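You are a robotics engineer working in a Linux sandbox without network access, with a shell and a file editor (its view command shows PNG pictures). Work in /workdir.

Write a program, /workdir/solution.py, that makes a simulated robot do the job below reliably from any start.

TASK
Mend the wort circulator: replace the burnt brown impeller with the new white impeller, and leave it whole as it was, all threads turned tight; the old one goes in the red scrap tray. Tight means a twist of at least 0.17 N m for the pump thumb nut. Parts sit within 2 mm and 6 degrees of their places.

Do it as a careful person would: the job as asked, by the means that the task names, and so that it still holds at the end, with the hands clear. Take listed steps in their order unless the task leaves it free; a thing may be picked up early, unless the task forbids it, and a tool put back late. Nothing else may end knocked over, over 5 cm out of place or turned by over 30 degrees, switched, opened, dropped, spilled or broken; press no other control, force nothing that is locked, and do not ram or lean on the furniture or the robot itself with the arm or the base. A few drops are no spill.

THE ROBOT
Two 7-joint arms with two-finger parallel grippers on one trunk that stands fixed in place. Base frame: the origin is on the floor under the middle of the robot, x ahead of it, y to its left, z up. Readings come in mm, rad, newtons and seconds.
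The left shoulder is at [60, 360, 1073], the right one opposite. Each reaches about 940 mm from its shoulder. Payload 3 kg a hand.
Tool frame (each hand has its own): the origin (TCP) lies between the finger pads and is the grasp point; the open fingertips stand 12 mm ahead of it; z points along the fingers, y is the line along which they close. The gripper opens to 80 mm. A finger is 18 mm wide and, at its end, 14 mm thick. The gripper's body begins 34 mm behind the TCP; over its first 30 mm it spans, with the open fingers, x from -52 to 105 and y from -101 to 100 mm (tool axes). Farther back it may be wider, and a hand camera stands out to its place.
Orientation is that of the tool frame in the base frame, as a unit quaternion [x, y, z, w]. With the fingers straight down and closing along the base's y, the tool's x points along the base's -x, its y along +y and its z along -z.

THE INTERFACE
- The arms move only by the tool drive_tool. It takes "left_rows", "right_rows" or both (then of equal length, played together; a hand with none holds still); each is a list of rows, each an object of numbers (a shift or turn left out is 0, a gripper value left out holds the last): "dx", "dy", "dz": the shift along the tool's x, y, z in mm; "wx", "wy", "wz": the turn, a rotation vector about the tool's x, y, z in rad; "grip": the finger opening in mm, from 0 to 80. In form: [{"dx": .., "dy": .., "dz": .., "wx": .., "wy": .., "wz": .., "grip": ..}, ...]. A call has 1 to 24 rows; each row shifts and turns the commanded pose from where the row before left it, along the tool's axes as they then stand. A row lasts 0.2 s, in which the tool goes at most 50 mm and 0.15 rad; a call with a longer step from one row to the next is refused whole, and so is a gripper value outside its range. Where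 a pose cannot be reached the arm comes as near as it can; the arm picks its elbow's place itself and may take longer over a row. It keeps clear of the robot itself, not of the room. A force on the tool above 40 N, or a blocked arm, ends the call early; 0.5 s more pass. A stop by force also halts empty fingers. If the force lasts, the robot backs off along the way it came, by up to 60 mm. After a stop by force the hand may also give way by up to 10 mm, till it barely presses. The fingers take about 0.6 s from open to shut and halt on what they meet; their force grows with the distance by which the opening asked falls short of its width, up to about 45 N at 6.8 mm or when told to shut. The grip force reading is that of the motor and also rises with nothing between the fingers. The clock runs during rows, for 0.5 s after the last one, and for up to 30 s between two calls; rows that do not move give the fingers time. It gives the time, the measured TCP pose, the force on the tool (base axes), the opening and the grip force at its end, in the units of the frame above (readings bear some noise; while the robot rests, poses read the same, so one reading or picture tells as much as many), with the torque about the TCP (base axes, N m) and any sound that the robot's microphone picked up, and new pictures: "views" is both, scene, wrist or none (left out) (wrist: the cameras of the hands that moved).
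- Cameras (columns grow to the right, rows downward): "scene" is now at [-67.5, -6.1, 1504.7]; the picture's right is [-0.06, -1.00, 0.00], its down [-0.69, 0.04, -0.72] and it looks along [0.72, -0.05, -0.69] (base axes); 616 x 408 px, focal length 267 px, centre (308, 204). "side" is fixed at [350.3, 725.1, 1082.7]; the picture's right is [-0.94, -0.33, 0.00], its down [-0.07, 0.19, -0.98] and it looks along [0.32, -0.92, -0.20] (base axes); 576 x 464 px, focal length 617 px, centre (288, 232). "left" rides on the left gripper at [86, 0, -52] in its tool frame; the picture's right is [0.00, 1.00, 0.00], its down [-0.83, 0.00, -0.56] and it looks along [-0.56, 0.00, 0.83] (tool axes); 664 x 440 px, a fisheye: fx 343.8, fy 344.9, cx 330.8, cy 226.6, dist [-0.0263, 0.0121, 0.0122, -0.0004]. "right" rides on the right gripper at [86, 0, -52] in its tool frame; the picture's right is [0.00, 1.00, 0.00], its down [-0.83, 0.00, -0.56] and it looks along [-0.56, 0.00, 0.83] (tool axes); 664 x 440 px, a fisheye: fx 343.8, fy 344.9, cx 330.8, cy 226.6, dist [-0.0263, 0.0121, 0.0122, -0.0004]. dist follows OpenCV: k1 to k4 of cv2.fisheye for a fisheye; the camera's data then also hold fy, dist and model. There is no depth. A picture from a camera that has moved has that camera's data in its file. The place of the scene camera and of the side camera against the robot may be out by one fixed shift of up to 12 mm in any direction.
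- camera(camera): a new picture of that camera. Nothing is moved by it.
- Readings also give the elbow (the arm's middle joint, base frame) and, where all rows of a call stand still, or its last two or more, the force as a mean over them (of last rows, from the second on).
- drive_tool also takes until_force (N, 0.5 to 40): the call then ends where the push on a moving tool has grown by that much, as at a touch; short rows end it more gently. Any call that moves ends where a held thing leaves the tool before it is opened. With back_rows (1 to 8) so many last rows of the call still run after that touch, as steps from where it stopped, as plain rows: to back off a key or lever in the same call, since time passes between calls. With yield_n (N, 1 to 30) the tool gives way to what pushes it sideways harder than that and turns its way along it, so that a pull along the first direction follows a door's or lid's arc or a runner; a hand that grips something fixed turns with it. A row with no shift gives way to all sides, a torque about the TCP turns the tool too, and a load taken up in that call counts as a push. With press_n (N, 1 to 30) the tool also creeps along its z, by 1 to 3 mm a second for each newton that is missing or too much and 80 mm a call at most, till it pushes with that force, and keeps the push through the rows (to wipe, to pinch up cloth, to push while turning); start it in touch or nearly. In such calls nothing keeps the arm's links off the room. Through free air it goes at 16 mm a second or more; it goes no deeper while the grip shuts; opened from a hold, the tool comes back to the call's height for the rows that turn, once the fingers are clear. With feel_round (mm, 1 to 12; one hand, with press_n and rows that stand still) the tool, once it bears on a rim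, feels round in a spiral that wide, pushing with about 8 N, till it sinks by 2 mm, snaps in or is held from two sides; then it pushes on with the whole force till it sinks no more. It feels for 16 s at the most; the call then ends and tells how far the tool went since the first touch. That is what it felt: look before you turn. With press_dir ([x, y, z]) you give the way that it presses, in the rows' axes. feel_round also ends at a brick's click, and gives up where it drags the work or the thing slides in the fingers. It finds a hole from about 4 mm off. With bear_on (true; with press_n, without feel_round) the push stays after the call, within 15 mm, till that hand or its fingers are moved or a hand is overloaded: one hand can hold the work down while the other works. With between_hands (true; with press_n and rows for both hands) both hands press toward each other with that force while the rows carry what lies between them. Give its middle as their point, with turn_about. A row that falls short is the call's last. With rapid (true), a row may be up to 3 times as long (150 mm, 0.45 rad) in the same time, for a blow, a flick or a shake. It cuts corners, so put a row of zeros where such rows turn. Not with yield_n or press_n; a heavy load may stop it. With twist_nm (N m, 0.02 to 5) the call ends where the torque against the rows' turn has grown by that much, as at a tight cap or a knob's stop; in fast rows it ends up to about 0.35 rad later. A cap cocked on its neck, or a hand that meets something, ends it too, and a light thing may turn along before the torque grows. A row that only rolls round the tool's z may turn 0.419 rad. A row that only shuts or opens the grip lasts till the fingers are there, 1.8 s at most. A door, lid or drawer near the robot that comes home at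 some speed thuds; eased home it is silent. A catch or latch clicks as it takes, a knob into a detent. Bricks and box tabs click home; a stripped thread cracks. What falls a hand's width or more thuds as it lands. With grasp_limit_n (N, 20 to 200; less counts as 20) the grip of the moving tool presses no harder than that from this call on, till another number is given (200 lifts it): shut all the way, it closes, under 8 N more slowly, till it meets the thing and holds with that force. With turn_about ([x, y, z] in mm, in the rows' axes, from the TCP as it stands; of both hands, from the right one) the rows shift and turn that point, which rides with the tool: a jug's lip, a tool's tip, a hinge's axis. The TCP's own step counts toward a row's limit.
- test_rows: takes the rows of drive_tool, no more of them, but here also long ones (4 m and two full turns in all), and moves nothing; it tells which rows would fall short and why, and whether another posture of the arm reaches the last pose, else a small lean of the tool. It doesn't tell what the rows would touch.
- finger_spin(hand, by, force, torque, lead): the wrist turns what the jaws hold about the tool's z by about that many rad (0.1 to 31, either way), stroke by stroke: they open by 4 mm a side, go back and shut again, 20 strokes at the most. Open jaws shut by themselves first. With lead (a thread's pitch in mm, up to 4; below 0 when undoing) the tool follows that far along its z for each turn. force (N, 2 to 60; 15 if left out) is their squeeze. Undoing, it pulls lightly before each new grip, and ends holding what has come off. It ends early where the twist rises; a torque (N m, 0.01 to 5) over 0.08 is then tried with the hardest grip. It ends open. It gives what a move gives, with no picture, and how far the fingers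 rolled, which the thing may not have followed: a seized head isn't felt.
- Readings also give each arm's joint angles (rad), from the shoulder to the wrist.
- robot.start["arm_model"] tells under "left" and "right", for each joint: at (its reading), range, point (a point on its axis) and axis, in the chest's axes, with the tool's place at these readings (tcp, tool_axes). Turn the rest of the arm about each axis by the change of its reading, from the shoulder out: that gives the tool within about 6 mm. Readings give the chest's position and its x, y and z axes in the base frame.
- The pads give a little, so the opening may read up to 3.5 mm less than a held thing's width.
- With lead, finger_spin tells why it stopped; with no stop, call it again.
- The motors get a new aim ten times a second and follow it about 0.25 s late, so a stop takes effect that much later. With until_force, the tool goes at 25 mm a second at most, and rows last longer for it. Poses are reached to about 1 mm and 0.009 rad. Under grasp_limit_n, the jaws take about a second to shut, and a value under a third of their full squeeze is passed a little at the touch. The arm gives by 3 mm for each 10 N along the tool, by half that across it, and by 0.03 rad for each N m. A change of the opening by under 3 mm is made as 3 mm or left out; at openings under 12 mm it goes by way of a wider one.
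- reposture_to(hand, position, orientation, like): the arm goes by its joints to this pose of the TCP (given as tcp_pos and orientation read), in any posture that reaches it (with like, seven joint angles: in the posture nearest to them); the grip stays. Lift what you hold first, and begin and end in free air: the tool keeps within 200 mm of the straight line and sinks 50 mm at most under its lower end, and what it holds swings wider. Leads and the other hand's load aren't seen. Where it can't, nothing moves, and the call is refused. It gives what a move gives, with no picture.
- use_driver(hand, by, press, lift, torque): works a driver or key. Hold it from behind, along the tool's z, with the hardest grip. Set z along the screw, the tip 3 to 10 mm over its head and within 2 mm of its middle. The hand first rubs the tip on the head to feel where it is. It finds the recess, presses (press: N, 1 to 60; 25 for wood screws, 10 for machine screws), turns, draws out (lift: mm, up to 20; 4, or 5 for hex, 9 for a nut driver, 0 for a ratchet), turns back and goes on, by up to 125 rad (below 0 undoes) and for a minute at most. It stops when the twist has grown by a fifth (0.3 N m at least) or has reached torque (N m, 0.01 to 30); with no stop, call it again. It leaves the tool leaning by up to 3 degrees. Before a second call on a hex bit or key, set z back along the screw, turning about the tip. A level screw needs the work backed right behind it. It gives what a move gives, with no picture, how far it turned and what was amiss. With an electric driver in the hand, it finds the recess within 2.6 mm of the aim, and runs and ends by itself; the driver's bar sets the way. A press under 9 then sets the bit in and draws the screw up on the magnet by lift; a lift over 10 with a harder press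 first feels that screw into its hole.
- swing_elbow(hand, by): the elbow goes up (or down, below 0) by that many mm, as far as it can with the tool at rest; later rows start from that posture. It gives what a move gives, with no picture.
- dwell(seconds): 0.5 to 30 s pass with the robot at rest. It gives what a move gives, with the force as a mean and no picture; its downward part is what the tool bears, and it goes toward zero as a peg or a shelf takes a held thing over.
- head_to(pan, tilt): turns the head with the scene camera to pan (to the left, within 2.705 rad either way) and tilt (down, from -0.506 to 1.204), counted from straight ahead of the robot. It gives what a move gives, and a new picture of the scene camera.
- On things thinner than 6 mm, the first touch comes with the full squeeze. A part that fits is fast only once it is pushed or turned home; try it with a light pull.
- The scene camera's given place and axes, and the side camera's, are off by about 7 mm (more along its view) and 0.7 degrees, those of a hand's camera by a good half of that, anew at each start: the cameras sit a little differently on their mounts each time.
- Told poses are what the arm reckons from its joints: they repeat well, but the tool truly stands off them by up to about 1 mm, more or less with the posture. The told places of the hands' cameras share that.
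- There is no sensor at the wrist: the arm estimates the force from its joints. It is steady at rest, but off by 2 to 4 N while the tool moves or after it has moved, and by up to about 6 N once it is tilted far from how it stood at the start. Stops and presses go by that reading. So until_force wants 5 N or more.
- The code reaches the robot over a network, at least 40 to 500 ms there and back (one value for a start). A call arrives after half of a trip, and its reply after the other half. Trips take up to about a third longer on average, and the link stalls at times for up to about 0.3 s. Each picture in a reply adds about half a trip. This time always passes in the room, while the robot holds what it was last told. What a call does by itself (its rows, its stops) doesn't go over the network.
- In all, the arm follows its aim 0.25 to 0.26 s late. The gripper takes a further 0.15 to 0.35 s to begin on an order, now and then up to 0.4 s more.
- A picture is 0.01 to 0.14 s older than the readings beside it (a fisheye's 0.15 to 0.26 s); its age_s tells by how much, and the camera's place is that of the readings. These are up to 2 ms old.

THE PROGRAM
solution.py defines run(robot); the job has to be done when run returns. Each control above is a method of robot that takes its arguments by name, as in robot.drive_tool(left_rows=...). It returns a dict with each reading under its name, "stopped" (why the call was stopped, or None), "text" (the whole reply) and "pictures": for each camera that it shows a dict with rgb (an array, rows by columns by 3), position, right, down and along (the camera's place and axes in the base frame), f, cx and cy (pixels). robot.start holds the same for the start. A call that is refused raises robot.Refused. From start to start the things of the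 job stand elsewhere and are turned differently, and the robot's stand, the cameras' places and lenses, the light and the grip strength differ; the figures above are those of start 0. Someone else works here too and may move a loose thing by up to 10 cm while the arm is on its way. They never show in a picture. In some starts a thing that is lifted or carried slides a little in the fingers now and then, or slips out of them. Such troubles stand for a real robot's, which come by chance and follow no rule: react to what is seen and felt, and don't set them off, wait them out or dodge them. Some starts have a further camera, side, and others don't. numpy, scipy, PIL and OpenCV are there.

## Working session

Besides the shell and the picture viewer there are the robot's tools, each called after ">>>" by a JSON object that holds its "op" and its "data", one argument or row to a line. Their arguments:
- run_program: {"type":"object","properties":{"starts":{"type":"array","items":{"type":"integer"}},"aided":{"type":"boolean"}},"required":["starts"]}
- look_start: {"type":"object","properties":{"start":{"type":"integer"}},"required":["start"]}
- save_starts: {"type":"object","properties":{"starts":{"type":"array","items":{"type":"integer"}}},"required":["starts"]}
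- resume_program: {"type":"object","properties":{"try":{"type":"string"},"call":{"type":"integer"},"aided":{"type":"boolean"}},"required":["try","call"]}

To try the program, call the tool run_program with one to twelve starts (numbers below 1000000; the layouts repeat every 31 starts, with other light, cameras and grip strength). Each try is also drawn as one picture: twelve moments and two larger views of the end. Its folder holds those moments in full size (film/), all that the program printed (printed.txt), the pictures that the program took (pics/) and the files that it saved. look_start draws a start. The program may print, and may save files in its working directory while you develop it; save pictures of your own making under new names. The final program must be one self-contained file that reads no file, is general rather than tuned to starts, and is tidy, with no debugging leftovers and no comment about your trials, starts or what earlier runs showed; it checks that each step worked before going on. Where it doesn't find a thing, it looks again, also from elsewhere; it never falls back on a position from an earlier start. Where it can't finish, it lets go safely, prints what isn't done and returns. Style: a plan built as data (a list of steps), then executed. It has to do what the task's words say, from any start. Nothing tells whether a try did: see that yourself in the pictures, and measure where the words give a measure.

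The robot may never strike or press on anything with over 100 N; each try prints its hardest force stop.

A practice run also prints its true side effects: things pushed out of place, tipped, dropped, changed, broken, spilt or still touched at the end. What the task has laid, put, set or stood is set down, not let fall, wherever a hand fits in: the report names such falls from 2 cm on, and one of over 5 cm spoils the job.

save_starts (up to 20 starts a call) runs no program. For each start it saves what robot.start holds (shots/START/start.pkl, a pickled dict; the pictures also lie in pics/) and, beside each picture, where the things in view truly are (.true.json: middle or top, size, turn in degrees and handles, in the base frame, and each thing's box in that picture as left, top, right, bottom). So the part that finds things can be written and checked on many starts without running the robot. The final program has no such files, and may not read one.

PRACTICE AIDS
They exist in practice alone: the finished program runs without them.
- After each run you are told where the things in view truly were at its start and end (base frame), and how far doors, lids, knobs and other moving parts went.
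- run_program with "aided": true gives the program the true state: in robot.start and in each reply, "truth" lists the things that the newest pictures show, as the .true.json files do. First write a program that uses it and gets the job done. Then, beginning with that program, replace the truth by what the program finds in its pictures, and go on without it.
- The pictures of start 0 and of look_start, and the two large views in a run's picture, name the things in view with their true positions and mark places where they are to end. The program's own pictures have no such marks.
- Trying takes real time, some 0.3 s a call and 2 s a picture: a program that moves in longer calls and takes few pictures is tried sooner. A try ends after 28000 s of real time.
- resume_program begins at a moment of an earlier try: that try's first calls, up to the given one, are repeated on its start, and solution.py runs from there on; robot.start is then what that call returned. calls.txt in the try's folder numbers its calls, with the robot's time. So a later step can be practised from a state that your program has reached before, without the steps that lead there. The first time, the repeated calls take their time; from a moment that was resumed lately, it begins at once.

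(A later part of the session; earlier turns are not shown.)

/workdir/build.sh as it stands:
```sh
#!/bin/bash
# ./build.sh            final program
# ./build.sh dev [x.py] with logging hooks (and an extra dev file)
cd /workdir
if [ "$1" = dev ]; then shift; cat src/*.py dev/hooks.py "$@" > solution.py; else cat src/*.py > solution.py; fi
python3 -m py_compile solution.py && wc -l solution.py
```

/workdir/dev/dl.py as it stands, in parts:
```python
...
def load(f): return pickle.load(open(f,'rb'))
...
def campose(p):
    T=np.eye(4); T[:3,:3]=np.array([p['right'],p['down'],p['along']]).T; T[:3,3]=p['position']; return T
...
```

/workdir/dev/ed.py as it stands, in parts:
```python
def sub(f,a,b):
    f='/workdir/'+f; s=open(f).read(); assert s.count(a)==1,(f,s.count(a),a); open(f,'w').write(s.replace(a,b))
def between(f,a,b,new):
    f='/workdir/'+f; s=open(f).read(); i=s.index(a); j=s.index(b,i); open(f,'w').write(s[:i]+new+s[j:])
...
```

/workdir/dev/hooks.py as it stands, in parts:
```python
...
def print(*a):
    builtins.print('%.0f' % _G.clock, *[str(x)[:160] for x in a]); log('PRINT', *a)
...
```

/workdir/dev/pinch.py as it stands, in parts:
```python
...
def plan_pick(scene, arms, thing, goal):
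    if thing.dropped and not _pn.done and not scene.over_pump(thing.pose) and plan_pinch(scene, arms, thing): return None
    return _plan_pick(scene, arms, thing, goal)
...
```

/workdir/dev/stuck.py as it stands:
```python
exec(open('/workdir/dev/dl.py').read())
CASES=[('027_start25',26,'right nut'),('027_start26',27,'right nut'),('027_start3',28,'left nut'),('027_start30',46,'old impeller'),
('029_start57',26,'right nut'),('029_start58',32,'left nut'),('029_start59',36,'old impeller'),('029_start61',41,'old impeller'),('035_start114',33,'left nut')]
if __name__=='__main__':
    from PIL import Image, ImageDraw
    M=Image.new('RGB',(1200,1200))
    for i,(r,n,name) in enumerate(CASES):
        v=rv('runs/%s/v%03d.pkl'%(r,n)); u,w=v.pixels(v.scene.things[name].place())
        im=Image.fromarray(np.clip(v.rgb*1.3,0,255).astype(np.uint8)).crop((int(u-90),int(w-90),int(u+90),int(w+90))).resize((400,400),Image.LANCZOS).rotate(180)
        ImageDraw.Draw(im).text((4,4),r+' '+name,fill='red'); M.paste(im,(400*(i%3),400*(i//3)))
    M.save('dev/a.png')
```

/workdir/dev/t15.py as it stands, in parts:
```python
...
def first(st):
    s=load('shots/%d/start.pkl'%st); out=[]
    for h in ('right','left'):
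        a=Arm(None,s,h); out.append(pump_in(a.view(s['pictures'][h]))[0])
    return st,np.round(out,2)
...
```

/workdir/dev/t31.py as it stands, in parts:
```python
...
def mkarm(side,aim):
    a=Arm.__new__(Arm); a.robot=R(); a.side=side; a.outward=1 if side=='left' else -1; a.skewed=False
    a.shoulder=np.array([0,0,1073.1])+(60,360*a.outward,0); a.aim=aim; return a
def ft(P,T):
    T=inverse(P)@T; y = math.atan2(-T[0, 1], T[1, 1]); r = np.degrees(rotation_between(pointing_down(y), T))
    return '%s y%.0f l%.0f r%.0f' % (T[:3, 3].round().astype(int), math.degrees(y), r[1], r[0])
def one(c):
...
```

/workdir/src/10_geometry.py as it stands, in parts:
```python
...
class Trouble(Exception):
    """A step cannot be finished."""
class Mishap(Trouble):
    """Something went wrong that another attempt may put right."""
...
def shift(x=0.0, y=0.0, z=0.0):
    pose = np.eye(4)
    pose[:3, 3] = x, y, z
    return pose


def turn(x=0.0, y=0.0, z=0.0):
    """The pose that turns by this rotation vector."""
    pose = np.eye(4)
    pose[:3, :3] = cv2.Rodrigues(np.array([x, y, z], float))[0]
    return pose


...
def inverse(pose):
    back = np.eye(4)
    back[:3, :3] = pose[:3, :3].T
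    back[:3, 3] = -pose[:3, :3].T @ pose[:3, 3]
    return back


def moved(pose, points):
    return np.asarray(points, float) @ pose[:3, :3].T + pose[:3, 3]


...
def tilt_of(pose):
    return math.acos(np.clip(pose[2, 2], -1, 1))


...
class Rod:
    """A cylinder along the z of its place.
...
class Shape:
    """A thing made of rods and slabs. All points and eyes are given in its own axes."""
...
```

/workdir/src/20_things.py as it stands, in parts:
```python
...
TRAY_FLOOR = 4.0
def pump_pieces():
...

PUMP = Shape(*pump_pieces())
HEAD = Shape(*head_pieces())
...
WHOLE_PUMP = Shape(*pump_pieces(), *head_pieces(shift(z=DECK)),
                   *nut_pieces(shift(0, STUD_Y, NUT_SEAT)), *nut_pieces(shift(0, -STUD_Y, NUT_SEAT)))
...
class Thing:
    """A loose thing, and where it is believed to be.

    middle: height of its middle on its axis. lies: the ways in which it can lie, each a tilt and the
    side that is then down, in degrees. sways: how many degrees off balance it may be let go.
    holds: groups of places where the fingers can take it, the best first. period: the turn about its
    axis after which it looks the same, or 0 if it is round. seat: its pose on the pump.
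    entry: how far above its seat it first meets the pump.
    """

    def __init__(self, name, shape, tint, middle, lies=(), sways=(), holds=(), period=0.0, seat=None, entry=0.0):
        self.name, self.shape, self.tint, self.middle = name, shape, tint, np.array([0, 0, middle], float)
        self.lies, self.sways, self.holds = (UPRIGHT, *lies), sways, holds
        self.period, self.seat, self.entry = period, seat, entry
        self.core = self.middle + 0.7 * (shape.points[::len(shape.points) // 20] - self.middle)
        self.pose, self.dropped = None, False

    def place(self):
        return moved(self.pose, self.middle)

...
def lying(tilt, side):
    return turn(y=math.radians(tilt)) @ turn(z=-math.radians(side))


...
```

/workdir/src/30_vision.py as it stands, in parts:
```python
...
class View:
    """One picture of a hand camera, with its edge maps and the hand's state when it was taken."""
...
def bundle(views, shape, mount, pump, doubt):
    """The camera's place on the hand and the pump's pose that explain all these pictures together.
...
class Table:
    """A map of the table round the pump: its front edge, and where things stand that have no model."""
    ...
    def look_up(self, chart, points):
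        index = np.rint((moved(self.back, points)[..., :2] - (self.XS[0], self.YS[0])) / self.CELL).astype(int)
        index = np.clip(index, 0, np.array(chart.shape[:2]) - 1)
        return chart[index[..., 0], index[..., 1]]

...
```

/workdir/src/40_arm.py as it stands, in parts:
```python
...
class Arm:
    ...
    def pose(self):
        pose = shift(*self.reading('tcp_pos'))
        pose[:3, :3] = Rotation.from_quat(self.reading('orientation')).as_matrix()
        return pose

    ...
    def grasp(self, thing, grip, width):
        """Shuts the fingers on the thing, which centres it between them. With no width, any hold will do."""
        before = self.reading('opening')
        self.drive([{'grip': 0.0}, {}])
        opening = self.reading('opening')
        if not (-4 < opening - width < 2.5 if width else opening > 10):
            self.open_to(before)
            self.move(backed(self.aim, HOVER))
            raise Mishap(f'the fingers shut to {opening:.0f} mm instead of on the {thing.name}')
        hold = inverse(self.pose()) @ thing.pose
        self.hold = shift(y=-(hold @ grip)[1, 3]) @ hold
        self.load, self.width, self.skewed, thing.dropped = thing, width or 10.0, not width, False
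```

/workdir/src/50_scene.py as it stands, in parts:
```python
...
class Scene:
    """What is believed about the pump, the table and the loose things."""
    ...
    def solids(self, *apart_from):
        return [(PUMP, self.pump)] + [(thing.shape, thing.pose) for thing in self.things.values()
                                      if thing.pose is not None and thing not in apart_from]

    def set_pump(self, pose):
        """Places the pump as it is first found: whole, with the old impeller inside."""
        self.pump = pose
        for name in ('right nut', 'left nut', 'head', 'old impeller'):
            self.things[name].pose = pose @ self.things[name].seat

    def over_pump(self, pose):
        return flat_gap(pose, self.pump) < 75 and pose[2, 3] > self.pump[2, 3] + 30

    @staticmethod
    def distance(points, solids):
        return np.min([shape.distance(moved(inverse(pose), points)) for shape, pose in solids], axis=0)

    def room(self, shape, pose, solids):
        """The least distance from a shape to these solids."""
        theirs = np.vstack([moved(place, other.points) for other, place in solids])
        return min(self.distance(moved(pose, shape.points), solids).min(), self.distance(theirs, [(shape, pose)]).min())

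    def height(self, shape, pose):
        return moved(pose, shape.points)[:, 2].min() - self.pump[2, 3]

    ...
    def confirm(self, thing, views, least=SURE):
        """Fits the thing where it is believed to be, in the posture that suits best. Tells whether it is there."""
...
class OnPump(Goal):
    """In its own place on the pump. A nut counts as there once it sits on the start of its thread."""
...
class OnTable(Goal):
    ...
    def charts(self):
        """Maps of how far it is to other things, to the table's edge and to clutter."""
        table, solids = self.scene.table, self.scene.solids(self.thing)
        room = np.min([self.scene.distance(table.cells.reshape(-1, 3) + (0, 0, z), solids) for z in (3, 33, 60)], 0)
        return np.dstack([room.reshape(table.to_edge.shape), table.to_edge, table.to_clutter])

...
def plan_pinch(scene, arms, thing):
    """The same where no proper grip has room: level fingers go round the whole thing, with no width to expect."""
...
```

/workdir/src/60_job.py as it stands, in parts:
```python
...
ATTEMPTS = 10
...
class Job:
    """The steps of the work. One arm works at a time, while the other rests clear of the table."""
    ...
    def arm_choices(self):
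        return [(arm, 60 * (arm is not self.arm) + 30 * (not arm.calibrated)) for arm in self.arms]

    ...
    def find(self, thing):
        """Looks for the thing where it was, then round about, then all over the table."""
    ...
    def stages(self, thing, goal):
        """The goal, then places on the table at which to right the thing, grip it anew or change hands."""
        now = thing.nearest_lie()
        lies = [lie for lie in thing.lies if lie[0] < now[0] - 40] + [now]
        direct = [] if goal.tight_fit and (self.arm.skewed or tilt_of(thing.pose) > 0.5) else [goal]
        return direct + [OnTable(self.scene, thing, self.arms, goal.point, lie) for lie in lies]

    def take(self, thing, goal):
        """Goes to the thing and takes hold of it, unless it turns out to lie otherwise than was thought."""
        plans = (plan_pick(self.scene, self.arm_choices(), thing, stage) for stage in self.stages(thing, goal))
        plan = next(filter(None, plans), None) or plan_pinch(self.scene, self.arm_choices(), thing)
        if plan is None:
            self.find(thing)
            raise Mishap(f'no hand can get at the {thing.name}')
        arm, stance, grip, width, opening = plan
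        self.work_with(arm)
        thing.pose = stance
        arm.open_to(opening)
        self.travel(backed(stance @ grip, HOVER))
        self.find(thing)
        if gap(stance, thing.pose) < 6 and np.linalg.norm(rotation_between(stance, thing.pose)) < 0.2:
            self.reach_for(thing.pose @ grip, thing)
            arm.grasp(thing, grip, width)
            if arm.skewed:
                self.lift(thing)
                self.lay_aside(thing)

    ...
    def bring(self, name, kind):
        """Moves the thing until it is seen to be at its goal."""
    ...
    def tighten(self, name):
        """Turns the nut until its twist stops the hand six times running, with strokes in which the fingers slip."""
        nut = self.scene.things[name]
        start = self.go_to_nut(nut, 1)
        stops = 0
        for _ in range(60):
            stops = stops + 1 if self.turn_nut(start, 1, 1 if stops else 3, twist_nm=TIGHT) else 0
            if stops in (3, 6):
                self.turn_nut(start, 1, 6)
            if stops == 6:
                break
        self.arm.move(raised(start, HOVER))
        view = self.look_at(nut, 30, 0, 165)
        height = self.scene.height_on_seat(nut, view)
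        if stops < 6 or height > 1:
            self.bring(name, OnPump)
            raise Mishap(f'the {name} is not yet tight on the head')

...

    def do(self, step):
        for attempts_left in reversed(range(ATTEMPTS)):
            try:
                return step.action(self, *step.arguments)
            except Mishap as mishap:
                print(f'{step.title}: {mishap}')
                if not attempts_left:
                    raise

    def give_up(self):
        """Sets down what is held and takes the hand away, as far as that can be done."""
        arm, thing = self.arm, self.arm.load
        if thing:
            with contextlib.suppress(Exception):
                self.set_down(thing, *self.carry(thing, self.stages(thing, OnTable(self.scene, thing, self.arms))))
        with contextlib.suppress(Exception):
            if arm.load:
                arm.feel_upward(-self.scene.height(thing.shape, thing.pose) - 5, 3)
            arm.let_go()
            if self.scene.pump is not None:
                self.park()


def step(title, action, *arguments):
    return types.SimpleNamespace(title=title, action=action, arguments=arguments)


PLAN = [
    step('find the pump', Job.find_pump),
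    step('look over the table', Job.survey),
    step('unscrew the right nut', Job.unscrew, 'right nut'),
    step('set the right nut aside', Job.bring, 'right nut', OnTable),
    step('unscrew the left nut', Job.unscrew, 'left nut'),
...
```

```bash
cd /workdir; ls runs/038_start157/pics | tail -24; tail -42 runs/038_start157/calls.txt; cat dev/dl.py; cat dev/t34.py; cat dev/hooks.py
```

```text
100_right.json
100_right.png
103_right.json
103_right.png
105_right.json
105_right.png
107_right.json
107_right.png
109_right.json
109_right.png
112_right.json
112_right.png
114_right.json
114_right.png
116_right.json
116_right.png
118_right.json
118_right.png
121_right.json
121_right.png
123_right.json
123_right.png
126_right.json
126_right.png
58 209.2 s drive_tool
59 209.9 s drive_tool
60 210.0 s camera
61 211.3 s drive_tool
62 212.0 s drive_tool
63 212.1 s camera
64 238.9 s drive_tool
65 238.9 s camera
66 241.3 s drive_tool
67 241.3 s camera
68 251.1 s drive_tool
69 251.1 s camera
70 253.4 s drive_tool
71 253.4 s camera
72 273.1 s drive_tool
73 273.1 s camera
74 275.5 s drive_tool
75 275.5 s camera
76 303.1 s drive_tool
77 303.2 s camera
78 305.5 s drive_tool
79 305.5 s camera
80 316.8 s drive_tool
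81 316.8 s camera
82 319.1 s drive_tool
83 319.1 s camera
84 347.5 s drive_tool
85 347.6 s camera
86 349.9 s drive_tool
87 350.0 s camera
88 361.1 s drive_tool
89 361.2 s camera
90 363.6 s drive_tool
91 363.6 s camera
92 373.5 s drive_tool
93 373.6 s camera
94 375.9 s drive_tool
95 376.0 s camera
96 397.2 s drive_tool
97 397.2 s camera
98 400.1 s drive_tool
99 402.8 s drive_tool
# dev loader on the real sources
import sys, pickle, glob, re, json, time
for _f in sorted(glob.glob('/workdir/src/*.py')): exec(compile(open(_f).read(),_f,'exec'))
np.set_printoptions(precision=2, suppress=True, linewidth=170)
def load(f): return pickle.load(open(f,'rb'))
def tcp(s,h):
    T=np.eye(4); T[:3,:3]=Rotation.from_quat(s[h+'_orientation']).as_matrix(); T[:3,3]=s[h+'_tcp_pos']; return T
def campose(p):
    T=np.eye(4); T[:3,:3]=np.array([p['right'],p['down'],p['along']]).T; T[:3,3]=p['position']; return T
def view(f):
    s=load(f); h=s['cam']; v=View(s['pic'],tcp(s,h),s[h+'_opening'],inverse(tcp(s,h))@campose(s['pic'])); v.rgb=np.asarray(s['pic']['rgb'],np.float32); v.snap=s; v.name=f; return v
MT=load('/workdir/dev/mounts.pkl')
def cview(f):
    v=view(f); v.start=int(re.search(r'start(\d+)',f).group(1)); v.pump=MT[v.start][1]
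    if v.snap['cam']=='right': v.camera=v.tool@MT[v.start][0]
    return v
def tr(v,name): return [t for t in v.snap['truth'] if name in t['name'] and 'centre' in t]
_s=open('/workdir/dev/dims.py').read(); exec(_s[_s.index('def draw('):_s.index('D=dict(')])
def rv(f):
    """a view saved by the hooks, with its scene"""
    s=load(f); pic=dict(s['pic']); pic['rgb']=cv2.imdecode(pic['png'],1)
    v=View(pic,s['tool'],s['opening'],s['mount']); v.rgb=np.asarray(pic['rgb'],np.float32); v.snap=s
    sc=Scene(); sc.pump=s['pump']
    for n,p in (s['poses'] or {}).items(): sc.things[n].pose=p
    import os
    tf=os.path.dirname(f)+'/table.pkl'
    if os.path.exists(tf): sc.table=Table.__new__(Table); sc.table.__dict__=load(tf)
    elif sc.pump is not None:
        t=sc.table=Table.__new__(Table); t.pump=sc.pump; t.back=inverse(sc.pump); t.z=sc.pump[2,3]
        t.to_edge=t.to_clutter=np.full((len(Table.XS),len(Table.YS)),100.); t.spots=np.zeros((0,3))
    if sc.table is not None and not hasattr(sc.table,'cells'):
        xs,ys=np.meshgrid(Table.XS,Table.YS,indexing='ij'); t=sc.table; t.cells=moved(t.pump,np.dstack([xs,ys,0*xs]))
        t.spots=t.cells[::4,::4][((t.to_edge>35)&(t.to_clutter>25)&(xs<40))[::4,::4]]
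    v.scene=sc
    return v
exec(open('/workdir/dev/t31.py').read().split("def one(")[0])
def one(c):
    r,n,name=c; v=rv('runs/%s/v%03d.pkl'%(r,n)); sc=v.scene; T=sc.things[name]; arms=[mkarm(s,v.tool) for s in ('right','left')]
    t0=time.time(); p=plan_pinch(sc,[(arms[0],0),(arms[1],90)],T)
    return '%s %s %s %.0fs'%(r,name,p and (p[0].side,ft(sc.pump,p[1]@p[2]),round(p[4])),time.time()-t0)
if __name__=='__main__':
    with Pool(2) as p: print('\n'.join(p.map(one,CASES,1)))


# ======== DEV HOOKS ========
import pickle, time, traceback, builtins
np.set_printoptions(precision=1, suppress=True, linewidth=200)
_log = open('log.txt', 'w')
_G = types.SimpleNamespace(job=None, n=0, truth=[], clock=0)
def log(*a):
    builtins.print('%6.1f' % _G.clock, *a, file=_log); _log.flush()
def print(*a):
    builtins.print('%.0f' % _G.clock, *[str(x)[:160] for x in a]); log('PRINT', *a)
def rel(T):
    P = _G.job.scene.pump if _G.job and _G.job.scene.pump is not None else np.eye(4)
    return inverse(P) @ T
def ftool(T):
    T = rel(T); y = math.atan2(-T[0, 1], T[1, 1]); r = np.degrees(rotation_between(pointing_down(y), T))
    return '%s y%.0f l%.0f r%.1f' % (T[:3, 3], math.degrees(y), r[1], r[0])
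def fthing(T):
    if T is None: return 'None'
    T = rel(T)
    return '%s yaw%.1f tilt%.1f' % (T[:3, 3], math.degrees(yaw_of(T)), math.degrees(tilt_of(T)))
_KEY = {'right nut': ('nut', 8, 0), 'left nut': ('nut', 8, 0), 'head': ('steel pump head', 26, -14), 'old impeller': ('burnt', 28, 0), 'new impeller': ('white', 28, 0), 'tray': ('tray', 15, 0)}
def versus(thing):
    key, z, x = _KEY[thing.name]
    ts = [t for t in _G.truth if key in t['name'] and 'centre' in t and 'goal' not in t['name']]
    if not ts or thing.pose is None: return ''
    c = moved(thing.pose, (x, 0, z))
    t = min(ts, key=lambda t: np.linalg.norm(c - t['centre']))
    return '| err %s true yaw %s tilt %s' % (c - t['centre'], t['yaw'], t['tilt'])
class Proxy:
    def __init__(s, r): s._r = r; s.start = r.start; s.Refused = r.Refused; s.calls = 0
    def __getattr__(s, name):
        def call(**k):
            r = getattr(s._r, name)(**k); s.calls += 1
            _G.clock = r.get('clock', _G.clock)
            if name == 'camera': _G.truth = r.get('truth') or []
            if name == 'drive_tool':
                h = 'left' if 'left_rows' in k else 'right'; rows = k[h + '_rows']
                if rows == [{}]: return r
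                T = shift(*r[h + '_tcp_pos']); T[:3, :3] = Rotation.from_quat(r[h + '_orientation']).as_matrix()
                heard = [l[:110] for l in r['text'].split('\n') if 'heard' in l or 'out of reach' in l]
                if any('crack' in l for l in heard): print('CRACK')
                log('   #%d' % s.calls, h[0], len(rows), {a: b for a, b in k.items() if 'rows' not in a and a != 'press_dir'} or '', ftool(T), 'F', np.array(r[h + '_contact_force']), 'Tz', r[h + '_ft_torque'][2], 'o', r[h + '_opening'], r[h + '_finger_force'], 'STOP ' + r['stopped'][:200 if 'limit' in r['stopped'] else 90] if r['stopped'] else '', *heard)
            elif name == 'reposture_to': log('   REPOSTURE heard', r['stopped'], r[k['hand'] + '_joint angles'])
            elif name == 'test_rows' and 'every row is in reach' not in r['text']: log('   test_rows', r['text'][:150].replace('\n', ' '))
            return r
        return call
def wrap(owner, name, before=None, after=None):
    old = getattr(owner, name) if owner else globals()[name]
    def new(*a, **k):
        if before: before(*a, **k)
        t0 = time.process_time(); r = old(*a, **k); _G.dt = time.process_time() - t0
        if after: after(r, *a, **k)
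        return r
    if owner: setattr(owner, name, new)
    else: globals()[name] = new
def _save(view, arm, picture):
    sc = _G.job.scene if _G.job else None
    pic = {k: v for k, v in picture.items() if k != 'rgb'}
    pic['png'] = cv2.imencode('.png', np.asarray(picture['rgb'], np.uint8))[1]
    pickle.dump(dict(pic=pic, tool=view.tool, opening=arm.reading('opening'), mount=arm.mount, side=arm.side, truth=_G.truth, clock=_G.clock,
                     pump=sc and sc.pump, poses=sc and {n: t.pose for n, t in sc.things.items()}, load=arm.load and arm.load.name, hold=arm.hold), open('v%03d.pkl' % _G.n, 'wb'))
    log(' view v%03d' % _G.n, arm.side, ftool(view.tool)); _G.n += 1
wrap(Arm, 'view', after=_save)
wrap(Job, '__init__', after=lambda r, job, robot: setattr(_G, 'job', job))
wrap(Job, 'do', before=lambda job, st: log('=== ', st.title))
def _cal(r, job, *a, **k):
    log('calibrated', job.arm.side, job.scene.pump[:3, 3], '%.2f' % math.degrees(yaw_of(job.scene.pump)), job.arm.mount[:3, 3])
wrap(Job, 'calibrate', after=_cal)
wrap(Job, 'do', after=lambda r, job, st: 'look over' in st.title and pickle.dump(job.scene.table.__dict__, open('table.pkl', 'wb')))
_best = []
wrap(None, 'settle_on', after=lambda r, *a, **k: _best.append(r[0]))
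def _found(tag):
    def f(r, scene, thing, *a, **k):
        log(' ', tag, thing.name, r, np.round(100 * np.array(sorted(_best)[::-1][:3] if tag == 'seek' else _best[:2] + sorted(_best[2:])[::-1][:2])).astype(int), fthing(thing.pose), versus(thing), '%.1fs' % _G.dt)
    return f
wrap(Scene, 'confirm', before=lambda *a, **k: _best.clear(), after=_found('confirm'))
wrap(Scene, 'seek', before=lambda *a, **k: _best.clear(), after=_found('seek'))
wrap(Scene, 'height_on_seat', after=lambda r, sc, thing, v: log('  height', thing.name, '%.2f' % r, versus(thing)))
wrap(Scene, 'pump_as_seen', after=lambda r, sc, v: log('  pump as seen', fthing(r)))
wrap(Scene, 'fit_load', before=lambda sc, arm, v: setattr(_G, 'hold', arm.hold),
     after=lambda r, sc, arm, v: log('  load', arm.load.name, 'moved', (arm.hold - _G.hold)[:3, 3], np.degrees(rotation_between(_G.hold, arm.hold)), 'agree %.2f' % v.agreement(arm.load.shape, arm.load.pose, sc.solids(arm.load))[0], versus(arm.load)))
wrap(None, 'plan_pick', after=lambda r, sc, arms, thing, goal: log(' plan', thing.name, type(goal).__name__, getattr(goal, 'lie', ''), r and (r[0].side, ftool(r[1] @ r[2]), 'grip', r[2][:3, 3]), '%.1fs' % _G.dt))
wrap(Job, 'carry', after=lambda r, job, thing, st: log(' carry', thing.name, type(r[0]).__name__, fthing(r[1])))
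_run = run
def run(robot):
    try: _run(Proxy(robot))
    except Exception:
        log(traceback.format_exc()); builtins.print(traceback.format_exc()[-900:])
wrap(Job, 'give_up', before=lambda job: log(traceback.format_exc()))
```

```bash
cd /workdir && cat dev/t31.py; ls runs/038_start157/pics | grep png | tr '\n' ' '; cat runs/038_start157/pics/121_right.json; python3 - <<'E'
import cv2,glob,numpy as np
fs=sorted(glob.glob('/workdir/runs/038_start157/pics/*right.png'))
sel=[fs[i] for i in (-22,-21,-20,-1)] if len(fs)>22 else fs[-4:]
print(sel)
ims=[cv2.imread(f) for f in sel]
cv2.imwrite('/workdir/dev/a.png',np.vstack([np.hstack(ims[:2]),np.hstack(ims[2:])]))
E
```

```text
exec(open('/workdir/dev/stuck.py').read().split("if __name__")[0])
from multiprocessing import Pool
cv2.setNumThreads(1)
class R:
    def test_rows(self,**k): return {'text':'every row is in reach'}
def mkarm(side,aim):
    a=Arm.__new__(Arm); a.robot=R(); a.side=side; a.outward=1 if side=='left' else -1; a.skewed=False
    a.shoulder=np.array([0,0,1073.1])+(60,360*a.outward,0); a.aim=aim; return a
def ft(P,T):
    T=inverse(P)@T; y = math.atan2(-T[0, 1], T[1, 1]); r = np.degrees(rotation_between(pointing_down(y), T))
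    return '%s y%.0f l%.0f r%.0f' % (T[:3, 3].round().astype(int), math.degrees(y), r[1], r[0])
def one(c):
    r,n,name=c; v=rv('runs/%s/v%03d.pkl'%(r,n)); sc=v.scene; T=sc.things[name]; arms=[mkarm(s,v.tool) for s in ('right','left')]
    pts=moved(T.pose,T.shape.points); mid=T.place(); P=sc.pump; out=[]; t0=time.time()
    for yaw in YAWS:
      for lean in np.radians(np.arange(-36,55,9)):
        Rm=pointing_down(yaw,lean); loc=(pts-mid)@Rm[:3,:3]; lo,hi=loc[:,1].min(),loc[:,1].max(); op=hi-lo+8
        if op>80: continue
        for dx in (0,-6,6):
          for dz in (-5,-9):
            tool=shift(*mid)@Rm@shift(dx,(lo+hi)/2,dz)
            h=moved(tool,hand_corners(round(op)))[:,2].min()-P[2,3]
            if h<-2: continue
            tool=raised(tool,max(1.5-h,0))
            if sc.room(hand_shape(round(op),whole=True),tool,[(T.shape,T.pose)])<1: continue
            st=[float(a.strain(tool)) for a in arms]
            if min(st)==np.inf: continue
            cr=sc.crowding(T,T.pose,inverse(T.pose)@tool,op)
            if cr<np.inf: out.append((cr+min(st),'rl'[int(np.argmin(st))],ft(P,tool),round(op),round(sc.room(hand_shape(round(op),whole=True),tool,sc.solids(T)),1),round(float(sc.clutter_room(hand_shape(round(op),whole=True),tool)))))
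    out.sort()
    return '%s %s %s: %d pinches %.0fs\n'%(r,name,moved(inverse(P),mid).round(),len(out),time.time()-t0)+''.join('     %s\n'%(o,) for o in out[:2])
if __name__=='__main__':
    with Pool(2) as p: print(''.join(p.map(one,CASES,1)))
000_left.png 000_right.png 000_scene.png 000_side.png 004_right.png 008_right.png 011_right.png 015_right.png 018_right.png 022_right.png 026_right.png 029_right.png 034_right.png 078_right.png 082_right.png 085_right.png 088_right.png 090_right.png 092_right.png 095_right.png 098_right.png 100_right.png 103_right.png 105_right.png 107_right.png 109_right.png 112_right.png 114_right.png 116_right.png 118_right.png 121_right.png 123_right.png 126_right.png {"position": [529.6, -130.9, 1016.8], "right": [-0.0052, 1.0, -0.0007], "down": [0.8287, 0.0048, 0.5596], "along": [0.5596, 0.0022, -0.8287], "f": 343.8, "cx": 330.8, "cy": 226.6, "fy": 344.9, "dist": [-0.0263, 0.0121, 0.0122, -0.0004], "model": "fisheye", "age_s": 0.23}['/workdir/runs/038_start157/pics/029_right.png', '/workdir/runs/038_start157/pics/034_right.png', '/workdir/runs/038_start157/pics/078_right.png', '/workdir/runs/038_start157/pics/126_right.png']
```

View /workdir/dev/a.png

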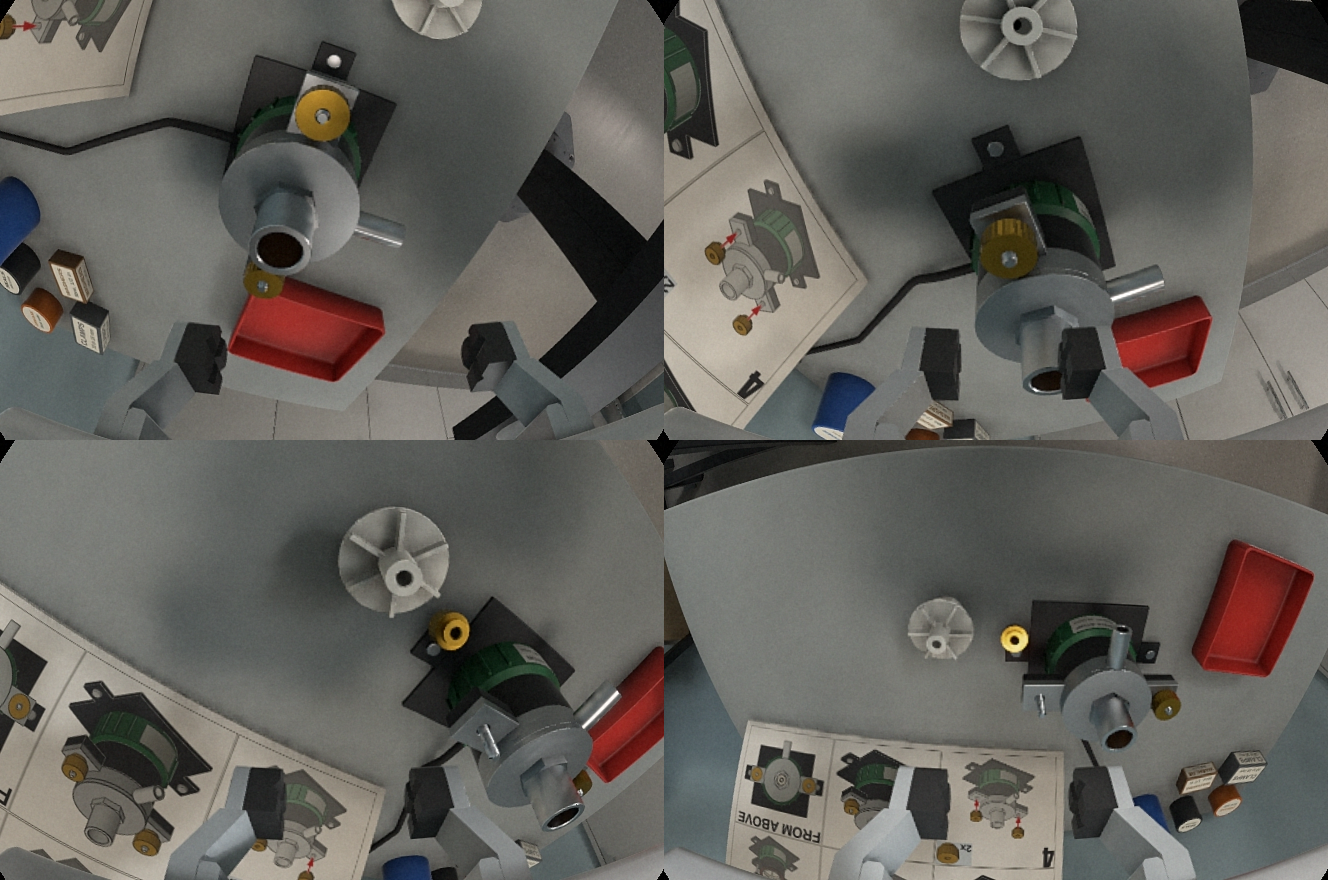

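```bash
cd /workdir && cat dev/stuck.py; nproc; cat > dev/t40.py <<'E'
exec(open('/workdir/dev/t31.py').read().split("def one(")[0])
def pngview(f, opening=80):
    p=json.load(open(f+'.json')); p['rgb']=cv2.imread(f+'.png')[...,::-1]
    mount=shift(86,0,-52); mount[:3,:3]=np.array([[0,1,0],[-0.829,0,-0.559],[-0.559,0,0.829]]).T
    v=View(p,campose(p)@inverse(mount),opening,mount); v.rgb=np.asarray(p['rgb'],np.float32); return v
def scene157():
    d='runs/038_start157/pics/'
    vs=[pngview(d+'%03d_right'%n) for n in (4,8,11,15,18,22,26,29)]
    sc=Scene(); sc.set_pump(shift(695,-50,745))
    m,p=bundle(vs[2:],WHOLE_PUMP,inverse(vs[0].tool)@vs[0].camera,sc.pump,8); sc.set_pump(p)
    for v in vs: v.camera=v.tool@m
    sc.things['tray'].pose=shift(637,127,p[2,3])@turn(z=math.radians(-6)); sc.things['new impeller'].pose=shift(658,-180,p[2,3])
    sc.table=Table(p,vs,sc.solids())
    ws=[pngview(d+'%03d_right'%n,39) for n in (78,126)]
    for v in ws: v.camera=v.tool@m
    T=sc.things['right nut']; T.dropped=True; T.pose=shift(677,-120,764)@lying(180,0)
    print(sc.confirm(T,ws), (inverse(p)@T.pose)[:3,3], math.degrees(tilt_of(T.pose)), p[:3,3])
    return sc,ws
if __name__=='__main__':
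    sc,ws=scene157(); T=sc.things['right nut']
    arms=[mkarm(s,ws[0].tool) for s in ('right','left')]
    for a in arms: a.calibrated=True
    job=Job.__new__(Job); job.arms=arms; job.arm=arms[0]; job.scene=sc
    def plan():
        t0=time.time()
        goal=OnPump(sc,T,arms)
        for st in job.stages(T,goal):
            p=plan_pick(sc,job.arm_choices(),T,st)
            print('  ',type(st).__name__,getattr(st,'lie',''),p and (p[0].side,ft(sc.pump,p[1]@p[2]),round(p[4])))
        p=plan_pinch(sc,job.arm_choices(),T); print('   pinch',p and (p[0].side,ft(sc.pump,p[1]@p[2]),round(p[4])),'%.0fs'%(time.time()-t0))
    print('as is'); plan()
    sc.things['new impeller'].pose=None
    print('no white'); plan()
    sc.things['head'].pose=None
    print('no head'); plan()
E
python3 dev/t40.py
```

```text
exec(open('/workdir/dev/dl.py').read())
CASES=[('027_start25',26,'right nut'),('027_start26',27,'right nut'),('027_start3',28,'left nut'),('027_start30',46,'old impeller'),
('029_start57',26,'right nut'),('029_start58',32,'left nut'),('029_start59',36,'old impeller'),('029_start61',41,'old impeller'),('035_start114',33,'left nut')]
if __name__=='__main__':
    from PIL import Image, ImageDraw
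    M=Image.new('RGB',(1200,1200))
    for i,(r,n,name) in enumerate(CASES):
        v=rv('runs/%s/v%03d.pkl'%(r,n)); u,w=v.pixels(v.scene.things[name].place())
        im=Image.fromarray(np.clip(v.rgb*1.3,0,255).astype(np.uint8)).crop((int(u-90),int(w-90),int(u+90),int(w+90))).resize((400,400),Image.LANCZOS).rotate(180)
        ImageDraw.Draw(im).text((4,4),r+' '+name,fill='red'); M.paste(im,(400*(i%3),400*(i//3)))
    M.save('dev/a.png')
2
True [-20.24 -69.86  19.06] 163.6673204849332 [694.44 -49.66 744.39]
as is
   OnTable (0, 0) None
   OnTable (54, 0) None
   OnTable (90, 0) None
   OnTable (180, 0) None
   pinch None 11s
no white
   OnTable (0, 0) None
   OnTable (54, 0) None
   OnTable (90, 0) None
   OnTable (180, 0) None
   pinch ('left', '[-19 -71  21] y-140 l48 r-0', 31) 10s
no head
   OnTable (0, 0) None
   OnTable (54, 0) None
   OnTable (90, 0) None
   OnTable (180, 0) None
   pinch ('left', '[-19 -71  21] y-140 l48 r-0', 31) 8s
```

```bash
cd /workdir && cat > dev/t41.py <<'E'
exec(open('/workdir/dev/t40.py').read().split("if __name__")[0])
sc,ws=scene157(); T=sc.things['right nut']
sc.things['new impeller'].pose=None
arms=[mkarm(s,ws[0].tool) for s in ('right','left')]
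def one(c):
    x,y=c
    for z in (0,3.6):
        T.pose=sc.pump@shift(x,y,z)
        if sc.room(T.shape,T.pose,sc.solids(T))>0: break
    else: return '#'
    if sc.table.look_up(sc.table.to_clutter,T.pose[:3,3])<5: return 'c'
    p=plan_pinch(sc,[(arms[0],0),(arms[1],90)],T)
    return p[0].side[0] if p else '.'
if __name__=='__main__':
    xs=range(-95,86,15); ys=range(-125,1,15)
    with Pool(2) as p: r=p.map(one,[(x,y) for x in xs for y in ys],1)
    print('     ',' '.join('%4d'%y for y in ys))
    for i,x in enumerate(xs): print('%4d '%x,' '.join('%4s'%a for a in r[i*len(ys):(i+1)*len(ys)]))
E
time timeout 570 python3 dev/t41.py
```

```text
True [-20.24 -69.86  19.06] 163.6673204849332 [694.44 -49.66 744.39]
      -125 -110  -95  -80  -65  -50  -35  -20   -5
 -95     r    r    r    r    r    r    r    r    r
 -80     r    r    r    r    r    r    r    l    l
 -65     r    r    r    r    r    r    l    .    .
 -50     r    r    r    r    r    r    l    .    #
 -35     r    r    r    r    .    .    #    #    #
 -20     r    r    r    r    l    .    #    #    #
  -5     r    r    r    r    .    #    #    #    #
  10     r    r    r    r    .    #    #    #    #
  25     r    r    r    r    .    .    #    #    #
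  40     r    r    r    r    .    .    .    #    #
  55     r    r    r    .    .    .    .    .    .
  70     r    r    r    .    .    .    .    .    .
  85     r    r    r    r    .    .    .    .    .
real	2m54.969s
user	5m42.117s
sys	0m0.148s
```

```bash
cd /workdir && python3 - <<'E'
exec(open('/workdir/dev/ed.py').read())
sub(T,'''    entry: how far above its seat it first meets the pump.
    """''','''    entry: how far above its seat it first meets the pump. dropped: whether it has left the fingers
    otherwise than was meant. boxed_in: whether no hand could get at it where it lies.
    """''')
sub(T,"self.pose, self.dropped = None, False","self.pose, self.dropped, self.boxed_in = None, False, False")
sub(T,'''PUMP = Shape(*pump_pieces())''','''HAND_ROOM = Shape(Rod(160, -100, 100, ''))
PUMP = Shape(*pump_pieces())''')
sub(A,"self.load, self.width, self.skewed, thing.dropped = thing, width or 10.0, not width, False",
"self.load, self.width, self.skewed = thing, width or 10.0, not width\n        thing.dropped = thing.boxed_in = False")
sub(S,'''        """Maps of how far it is to other things, to the table's edge and to clutter."""
        table, solids = self.scene.table, self.scene.solids(self.thing)
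''','''        """Maps of how far it is to other things or the room they need, to the table's edge and to clutter."""
        table, solids = self.scene.table, self.scene.solids(self.thing)
        solids += [(HAND_ROOM, shift(*other.place())) for other in self.scene.things.values()
                   if other.boxed_in and other is not self.thing]
''')
sub(S,'''    @staticmethod
    def distance(points, solids):''','''    def neighbours(self, thing):
        """The parts that stand on the bare table within a hand's room of the thing, the nearest first."""
        parts = [(HAND_ROOM.distance(moved(part.pose, part.shape.points) - thing.place()).min(), part.name)
                 for part in self.things.values()
                 if part.holds and not part.boxed_in and self.height(part.shape, part.pose) < TRAY_FLOOR - 1.5]
        return [name for away, name in sorted(parts) if away < 0]

    @staticmethod
    def distance(points, solids):''')
sub(J,'''            self.find(thing)
            raise Mishap(f'no hand can get at the {thing.name}')
''','''            self.find(thing)
            thing.boxed_in = True
            for name in self.scene.neighbours(thing)[:1]:
                self.do(step(f'move the {name} out of the way', Job.bring, name, OnTable))
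            raise Mishap(f'no hand could get at the {thing.name}')
''')
sub(J,'''            self.bring(name, OnPump)
''','''            self.do(step(f'put the {name} back on its stud', Job.bring, name, OnPump))
''')
between(J,"    def do(self, step):","    def give_up(self):",'''    def do(self, step):
        for _ in range(ATTEMPTS):
            try:
                return step.action(self, *step.arguments)
            except Mishap as mishap:
                print(f'{step.title}: {mishap}')
        raise Trouble(f'{ATTEMPTS} attempts to {step.title} have failed')

''')
E
cat dev/ed.py; sed -n '/def do/,/def give_up/p' src/60_job.py
cat > dev/r157.py <<'E'

def _resumed(robot):
    start = dict(robot.start)
    start.update(robot.drive_tool(right_rows=[{}]))
    start['pictures'] = {s: robot.camera(camera=s)['pictures'][s] for s in ('left', 'right')}
    robot.start = start
    job = Job(robot)
    job.scene.set_pump(shift(695, -50, 745))
    nut = job.scene.things['right nut']
    nut.pose, nut.dropped = shift(677, -120, 764) @ lying(180, 0), True
    for current in [PLAN[1]] + PLAN[3:]:
        try:
            job.do(current)
        except Exception as trouble:
            job.give_up()
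            print('Stopped', trouble)
            return
    print('Done')
_run = _resumed
E
./build.sh dev dev/r157.py
```

```text
def sub(f,a,b):
    f='/workdir/'+f; s=open(f).read(); assert s.count(a)==1,(f,s.count(a),a); open(f,'w').write(s.replace(a,b))
def between(f,a,b,new):
    f='/workdir/'+f; s=open(f).read(); i=s.index(a); j=s.index(b,i); open(f,'w').write(s[:i]+new+s[j:])
G,T,V,A,S,J=['src/'+n for n in ('10_geometry.py','20_things.py','30_vision.py','40_arm.py','50_scene.py','60_job.py')]
    def do(self, step):
        for _ in range(ATTEMPTS):
            try:
                return step.action(self, *step.arguments)
            except Mishap as mishap:
                print(f'{step.title}: {mishap}')
        raise Trouble(f'{ATTEMPTS} attempts to {step.title} have failed')

    def give_up(self):
1881 solution.py
```

>>> {"op": "resume_program", "data": {
  "try": "038_start157",
  "call": 62,
  "aided": true
}}

```text
start 157: the program ran to its end; ended at 461 s after 104 calls; force stops 0; side effects: none; picture: runs/039_start157/film.png
truly, at the start (base frame, mm): white impeller middle [658.0, -180.0, 773.0], turned -92.0 degrees; steel pump head middle [681.0, -50.0, 837.0], turned -90.0 degrees; pump thumb nut middle [695.0, 2.0, 825.0], turned -90.0 degrees; pump thumb nut middle [695.0, -102.0, 825.0], turned -90.0 degrees; red scrap tray top [637.0, 127.0, 749.0], turned -96.0 degrees; red scrap tray middle [637.0, 127.0, 760.0], turned -96.0 degrees; clamp carton middle [890.0, 250.0, 760.0], turned -96.0 degrees; washer carton middle [905.0, 165.0, 756.0], turned -82.0 degrees
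truly, at the end (base frame, mm): white impeller middle [702.0, -375.0, 773.0], turned -121.0 degrees; steel pump head middle [681.0, -50.0, 837.0], turned -90.0 degrees; pump thumb nut middle [695.0, 2.0, 825.0], turned -90.0 degrees; pump thumb nut middle [677.0, -120.0, 756.0], turned 66.0 degrees; red scrap tray top [637.0, 127.0, 749.0], turned -96.0 degrees
307 set the right nut aside: no hand could get at the right nut
323 set the right nut aside: no hand could get at the right nut
340 set the right nut aside: no hand could get at the right nut
357 set the right nut aside: no hand could get at the right nut
374 set the right nut aside: no hand could get at the right nut
391 set the right nut aside: no hand could get at the right nut
407 set the right nut aside: no hand could get at the right nut
423 set the right nut aside: no hand could get at the right nut
439 set the right nut aside: no hand could get at the right nut
455 set the right nut aside: no hand could get at the right nut
461 Stopped 10 attempts to set the right nut aside have failed
```

```bash
cd /workdir && grep -v "^ *[0-9.]*    #" runs/039_start157/log.txt | cut -c1-210 | sed -n 12,75p; grep -c test_rows runs/039_start157/log.txt
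```

```text
 240.7 calibrated right [695.3 -49.9 745.7] -0.01 [ 88.   -4.8 -54.6]
 240.7   seek tray True [69 69 69] [-57.1 178.   -0.2] yaw84.4 tilt0.2 | err [1.3 1.2 0.5] true yaw -96.0 tilt 0 12.4s
 240.7   seek new impeller True [68 26 22] [ -37.4 -130.6   -0.2] yaw0.0 tilt0.0 | err [-0.1 -0.5  0.5] true yaw -92.0 tilt 0 3.2s
 240.7 ===  set the right nut aside
 259.1  view v010 right [-24.9 -10.  176.3] y110 l-0 r0.1
 259.1   confirm right nut True [ 0  0 53 40] [-20.1 -69.5  16. ] yaw-180.0 tilt180.0 | err [-1.7  0.6 -2.3] true yaw 66.0 tilt 163 1.1s
 259.1  plan right nut OnTable (0, 0) None 0.2s
 259.1  plan right nut OnTable (0, 0) None 0.3s
 259.1  plan right nut OnTable (54, 0) None 0.5s
 259.1  plan right nut OnTable (90, 0) None 1.7s
 259.1  plan right nut OnTable (180, 0) None 4.6s
 273.1  view v011 right [-24.9 -10.  176.3] y110 l-0 r0.1
 273.1   confirm right nut True [53 64 53 46] [-20.4 -69.8  17.3] yaw180.0 tilt166.6 | err [-0.2  0.3 -0.8] true yaw 66.0 tilt 163 1.1s
 273.1 ===  move the new impeller out of the way
 273.1  plan new impeller OnTable (0, 0) ('right', '[ -37.5 -130.5   56.3] y30 l-0 r0.0', 'grip', array([-0. ,  0. , 56.5])) 0.3s
 279.8  view v012 right [ -37.6 -131.   107.8] y30 l-0 r-0.0
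 279.8   confirm new impeller True [63 63 63 35] [ -37.1 -130.    -0.2] yaw30.0 tilt0.1 | err [0.1 0.1 0.5] true yaw -92.0 tilt 0 1.5s
 294.7  view v013 right [   7.4 -323.5  124. ] y-0 l-0 r0.3
 294.7   load new impeller moved [-0.9  0.4 -0. ] [ 0.4 -0.1  0. ] agree 0.56 | err [1.4 0.7 0.3] true yaw -122.0 tilt 0
 294.7  carry new impeller OnTable [   8. -324.    0.] yaw0.0 tilt0.0
 306.7  view v014 right [   7.  -324.1  107.5] y-0 l-0 r0.8
 306.7   confirm new impeller True [61 63 61 29] [   7.4 -324.8   -0.1] yaw0.0 tilt0.1 | err [0.6 0.3 0.5] true yaw -121.0 tilt 0 0.9s
 306.7 PRINT set the right nut aside: no hand could get at the right nut
 308.6  view v015 right [   7.  -324.1  107.5] y-0 l-0 r0.8
 308.6   confirm right nut False [0 0 0 0] [-20.4 -69.8  17.3] yaw180.0 tilt166.6 | err [-0.2  0.3 -0.8] true yaw 66.0 tilt 163 0.1s
 311.6  view v016 right [-68.  -70.  185.8] y-0 l-0 r0.2
 311.6   confirm right nut True [63 65 56 54] [-19.6 -69.9  17.6] yaw178.7 tilt165.2 | err [ 0.7  0.1 -0.5] true yaw 66.0 tilt 163 1.4s
 311.6  plan right nut OnTable (0, 0) None 0.3s
 311.6  plan right nut OnTable (0, 0) None 0.3s
 311.6  plan right nut OnTable (54, 0) None 0.5s
 311.6  plan right nut OnTable (90, 0) None 0.7s
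 311.6  plan right nut OnTable (180, 0) None 0.8s
 323.4  view v017 right [-67.9 -70.2 185.8] y-0 l-0 r0.2
 323.4   confirm right nut True [66 65 55 54] [-19.7 -70.1  17.7] yaw-179.1 tilt164.2 | err [ 0.8  0.1 -0.4] true yaw 66.0 tilt 163 1.5s
 323.4 PRINT set the right nut aside: no hand could get at the right nut
 325.9  view v018 right [-67.9 -70.2 185.8] y-0 l-0 r0.2
 325.9   confirm right nut True [64 66 55 53] [-19.9 -70.2  17.8] yaw-176.2 tilt163.5 | err [ 0.7  0.2 -0.2] true yaw 66.0 tilt 163 1.6s
 325.9  plan right nut OnTable (0, 0) None 0.3s
 325.9  plan right nut OnTable (0, 0) None 0.3s
 325.9  plan right nut OnTable (54, 0) None 0.6s
 325.9  plan right nut OnTable (90, 0) None 0.8s
 325.9  plan right nut OnTable (180, 0) None 0.9s
 340.3  view v019 right [-67.9 -70.2 185.8] y-0 l-0 r0.2
 340.3   confirm right nut True [63 63 54 54] [-20.  -70.2  17.9] yaw-174.9 tilt163.1 | err [ 0.6  0.2 -0.1] true yaw 66.0 tilt 163 1.6s
 340.3 PRINT set the right nut aside: no hand could get at the right nut
 343.0  view v020 right [-67.9 -70.2 185.8] y-0 l-0 r0.2
 343.0   confirm right nut True [64 64 56 54] [-20.1 -70.3  18. ] yaw-174.5 tilt162.9 | err [0.6 0.2 0. ] true yaw 66.0 tilt 163 1.6s
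 343.0  plan right nut OnTable (0, 0) None 0.3s
 343.0  plan right nut OnTable (0, 0) None 0.3s
 343.0  plan right nut OnTable (54, 0) None 0.6s
 343.0  plan right nut OnTable (90, 0) None 0.8s
 343.0  plan right nut OnTable (180, 0) None 0.9s
 357.2  view v021 right [-67.9 -70.2 185.8] y-0 l-0 r0.2
 357.2   confirm right nut True [62 62 55 54] [-20.1 -70.3  18. ] yaw-174.2 tilt162.6 | err [0.6 0.2 0.1] true yaw 66.0 tilt 163 1.6s
 357.2 PRINT set the right nut aside: no hand could get at the right nut
 359.8  view v022 right [-67.9 -70.2 185.8] y-0 l-0 r0.2
 359.8   confirm right nut True [62 64 56 55] [-20.2 -70.3  18.2] yaw-173.9 tilt162.8 | err [0.4 0.2 0.3] true yaw 66.0 tilt 163 1.7s
 359.8  plan right nut OnTable (0, 0) None 0.3s
 359.8  plan right nut OnTable (0, 0) None 0.3s
 359.8  plan right nut OnTable (54, 0) None 0.6s
 359.8  plan right nut OnTable (90, 0) None 0.8s
 359.8  plan right nut OnTable (180, 0) None 1.0s
 374.2  view v023 right [-67.9 -70.2 185.8] y-0 l-0 r0.2
 374.2   confirm right nut True [62 62 56 52] [-20.3 -70.3  18.3] yaw-174.3 tilt162.7 | err [0.4 0.2 0.3] true yaw 66.0 tilt 163 1.6s
12
```

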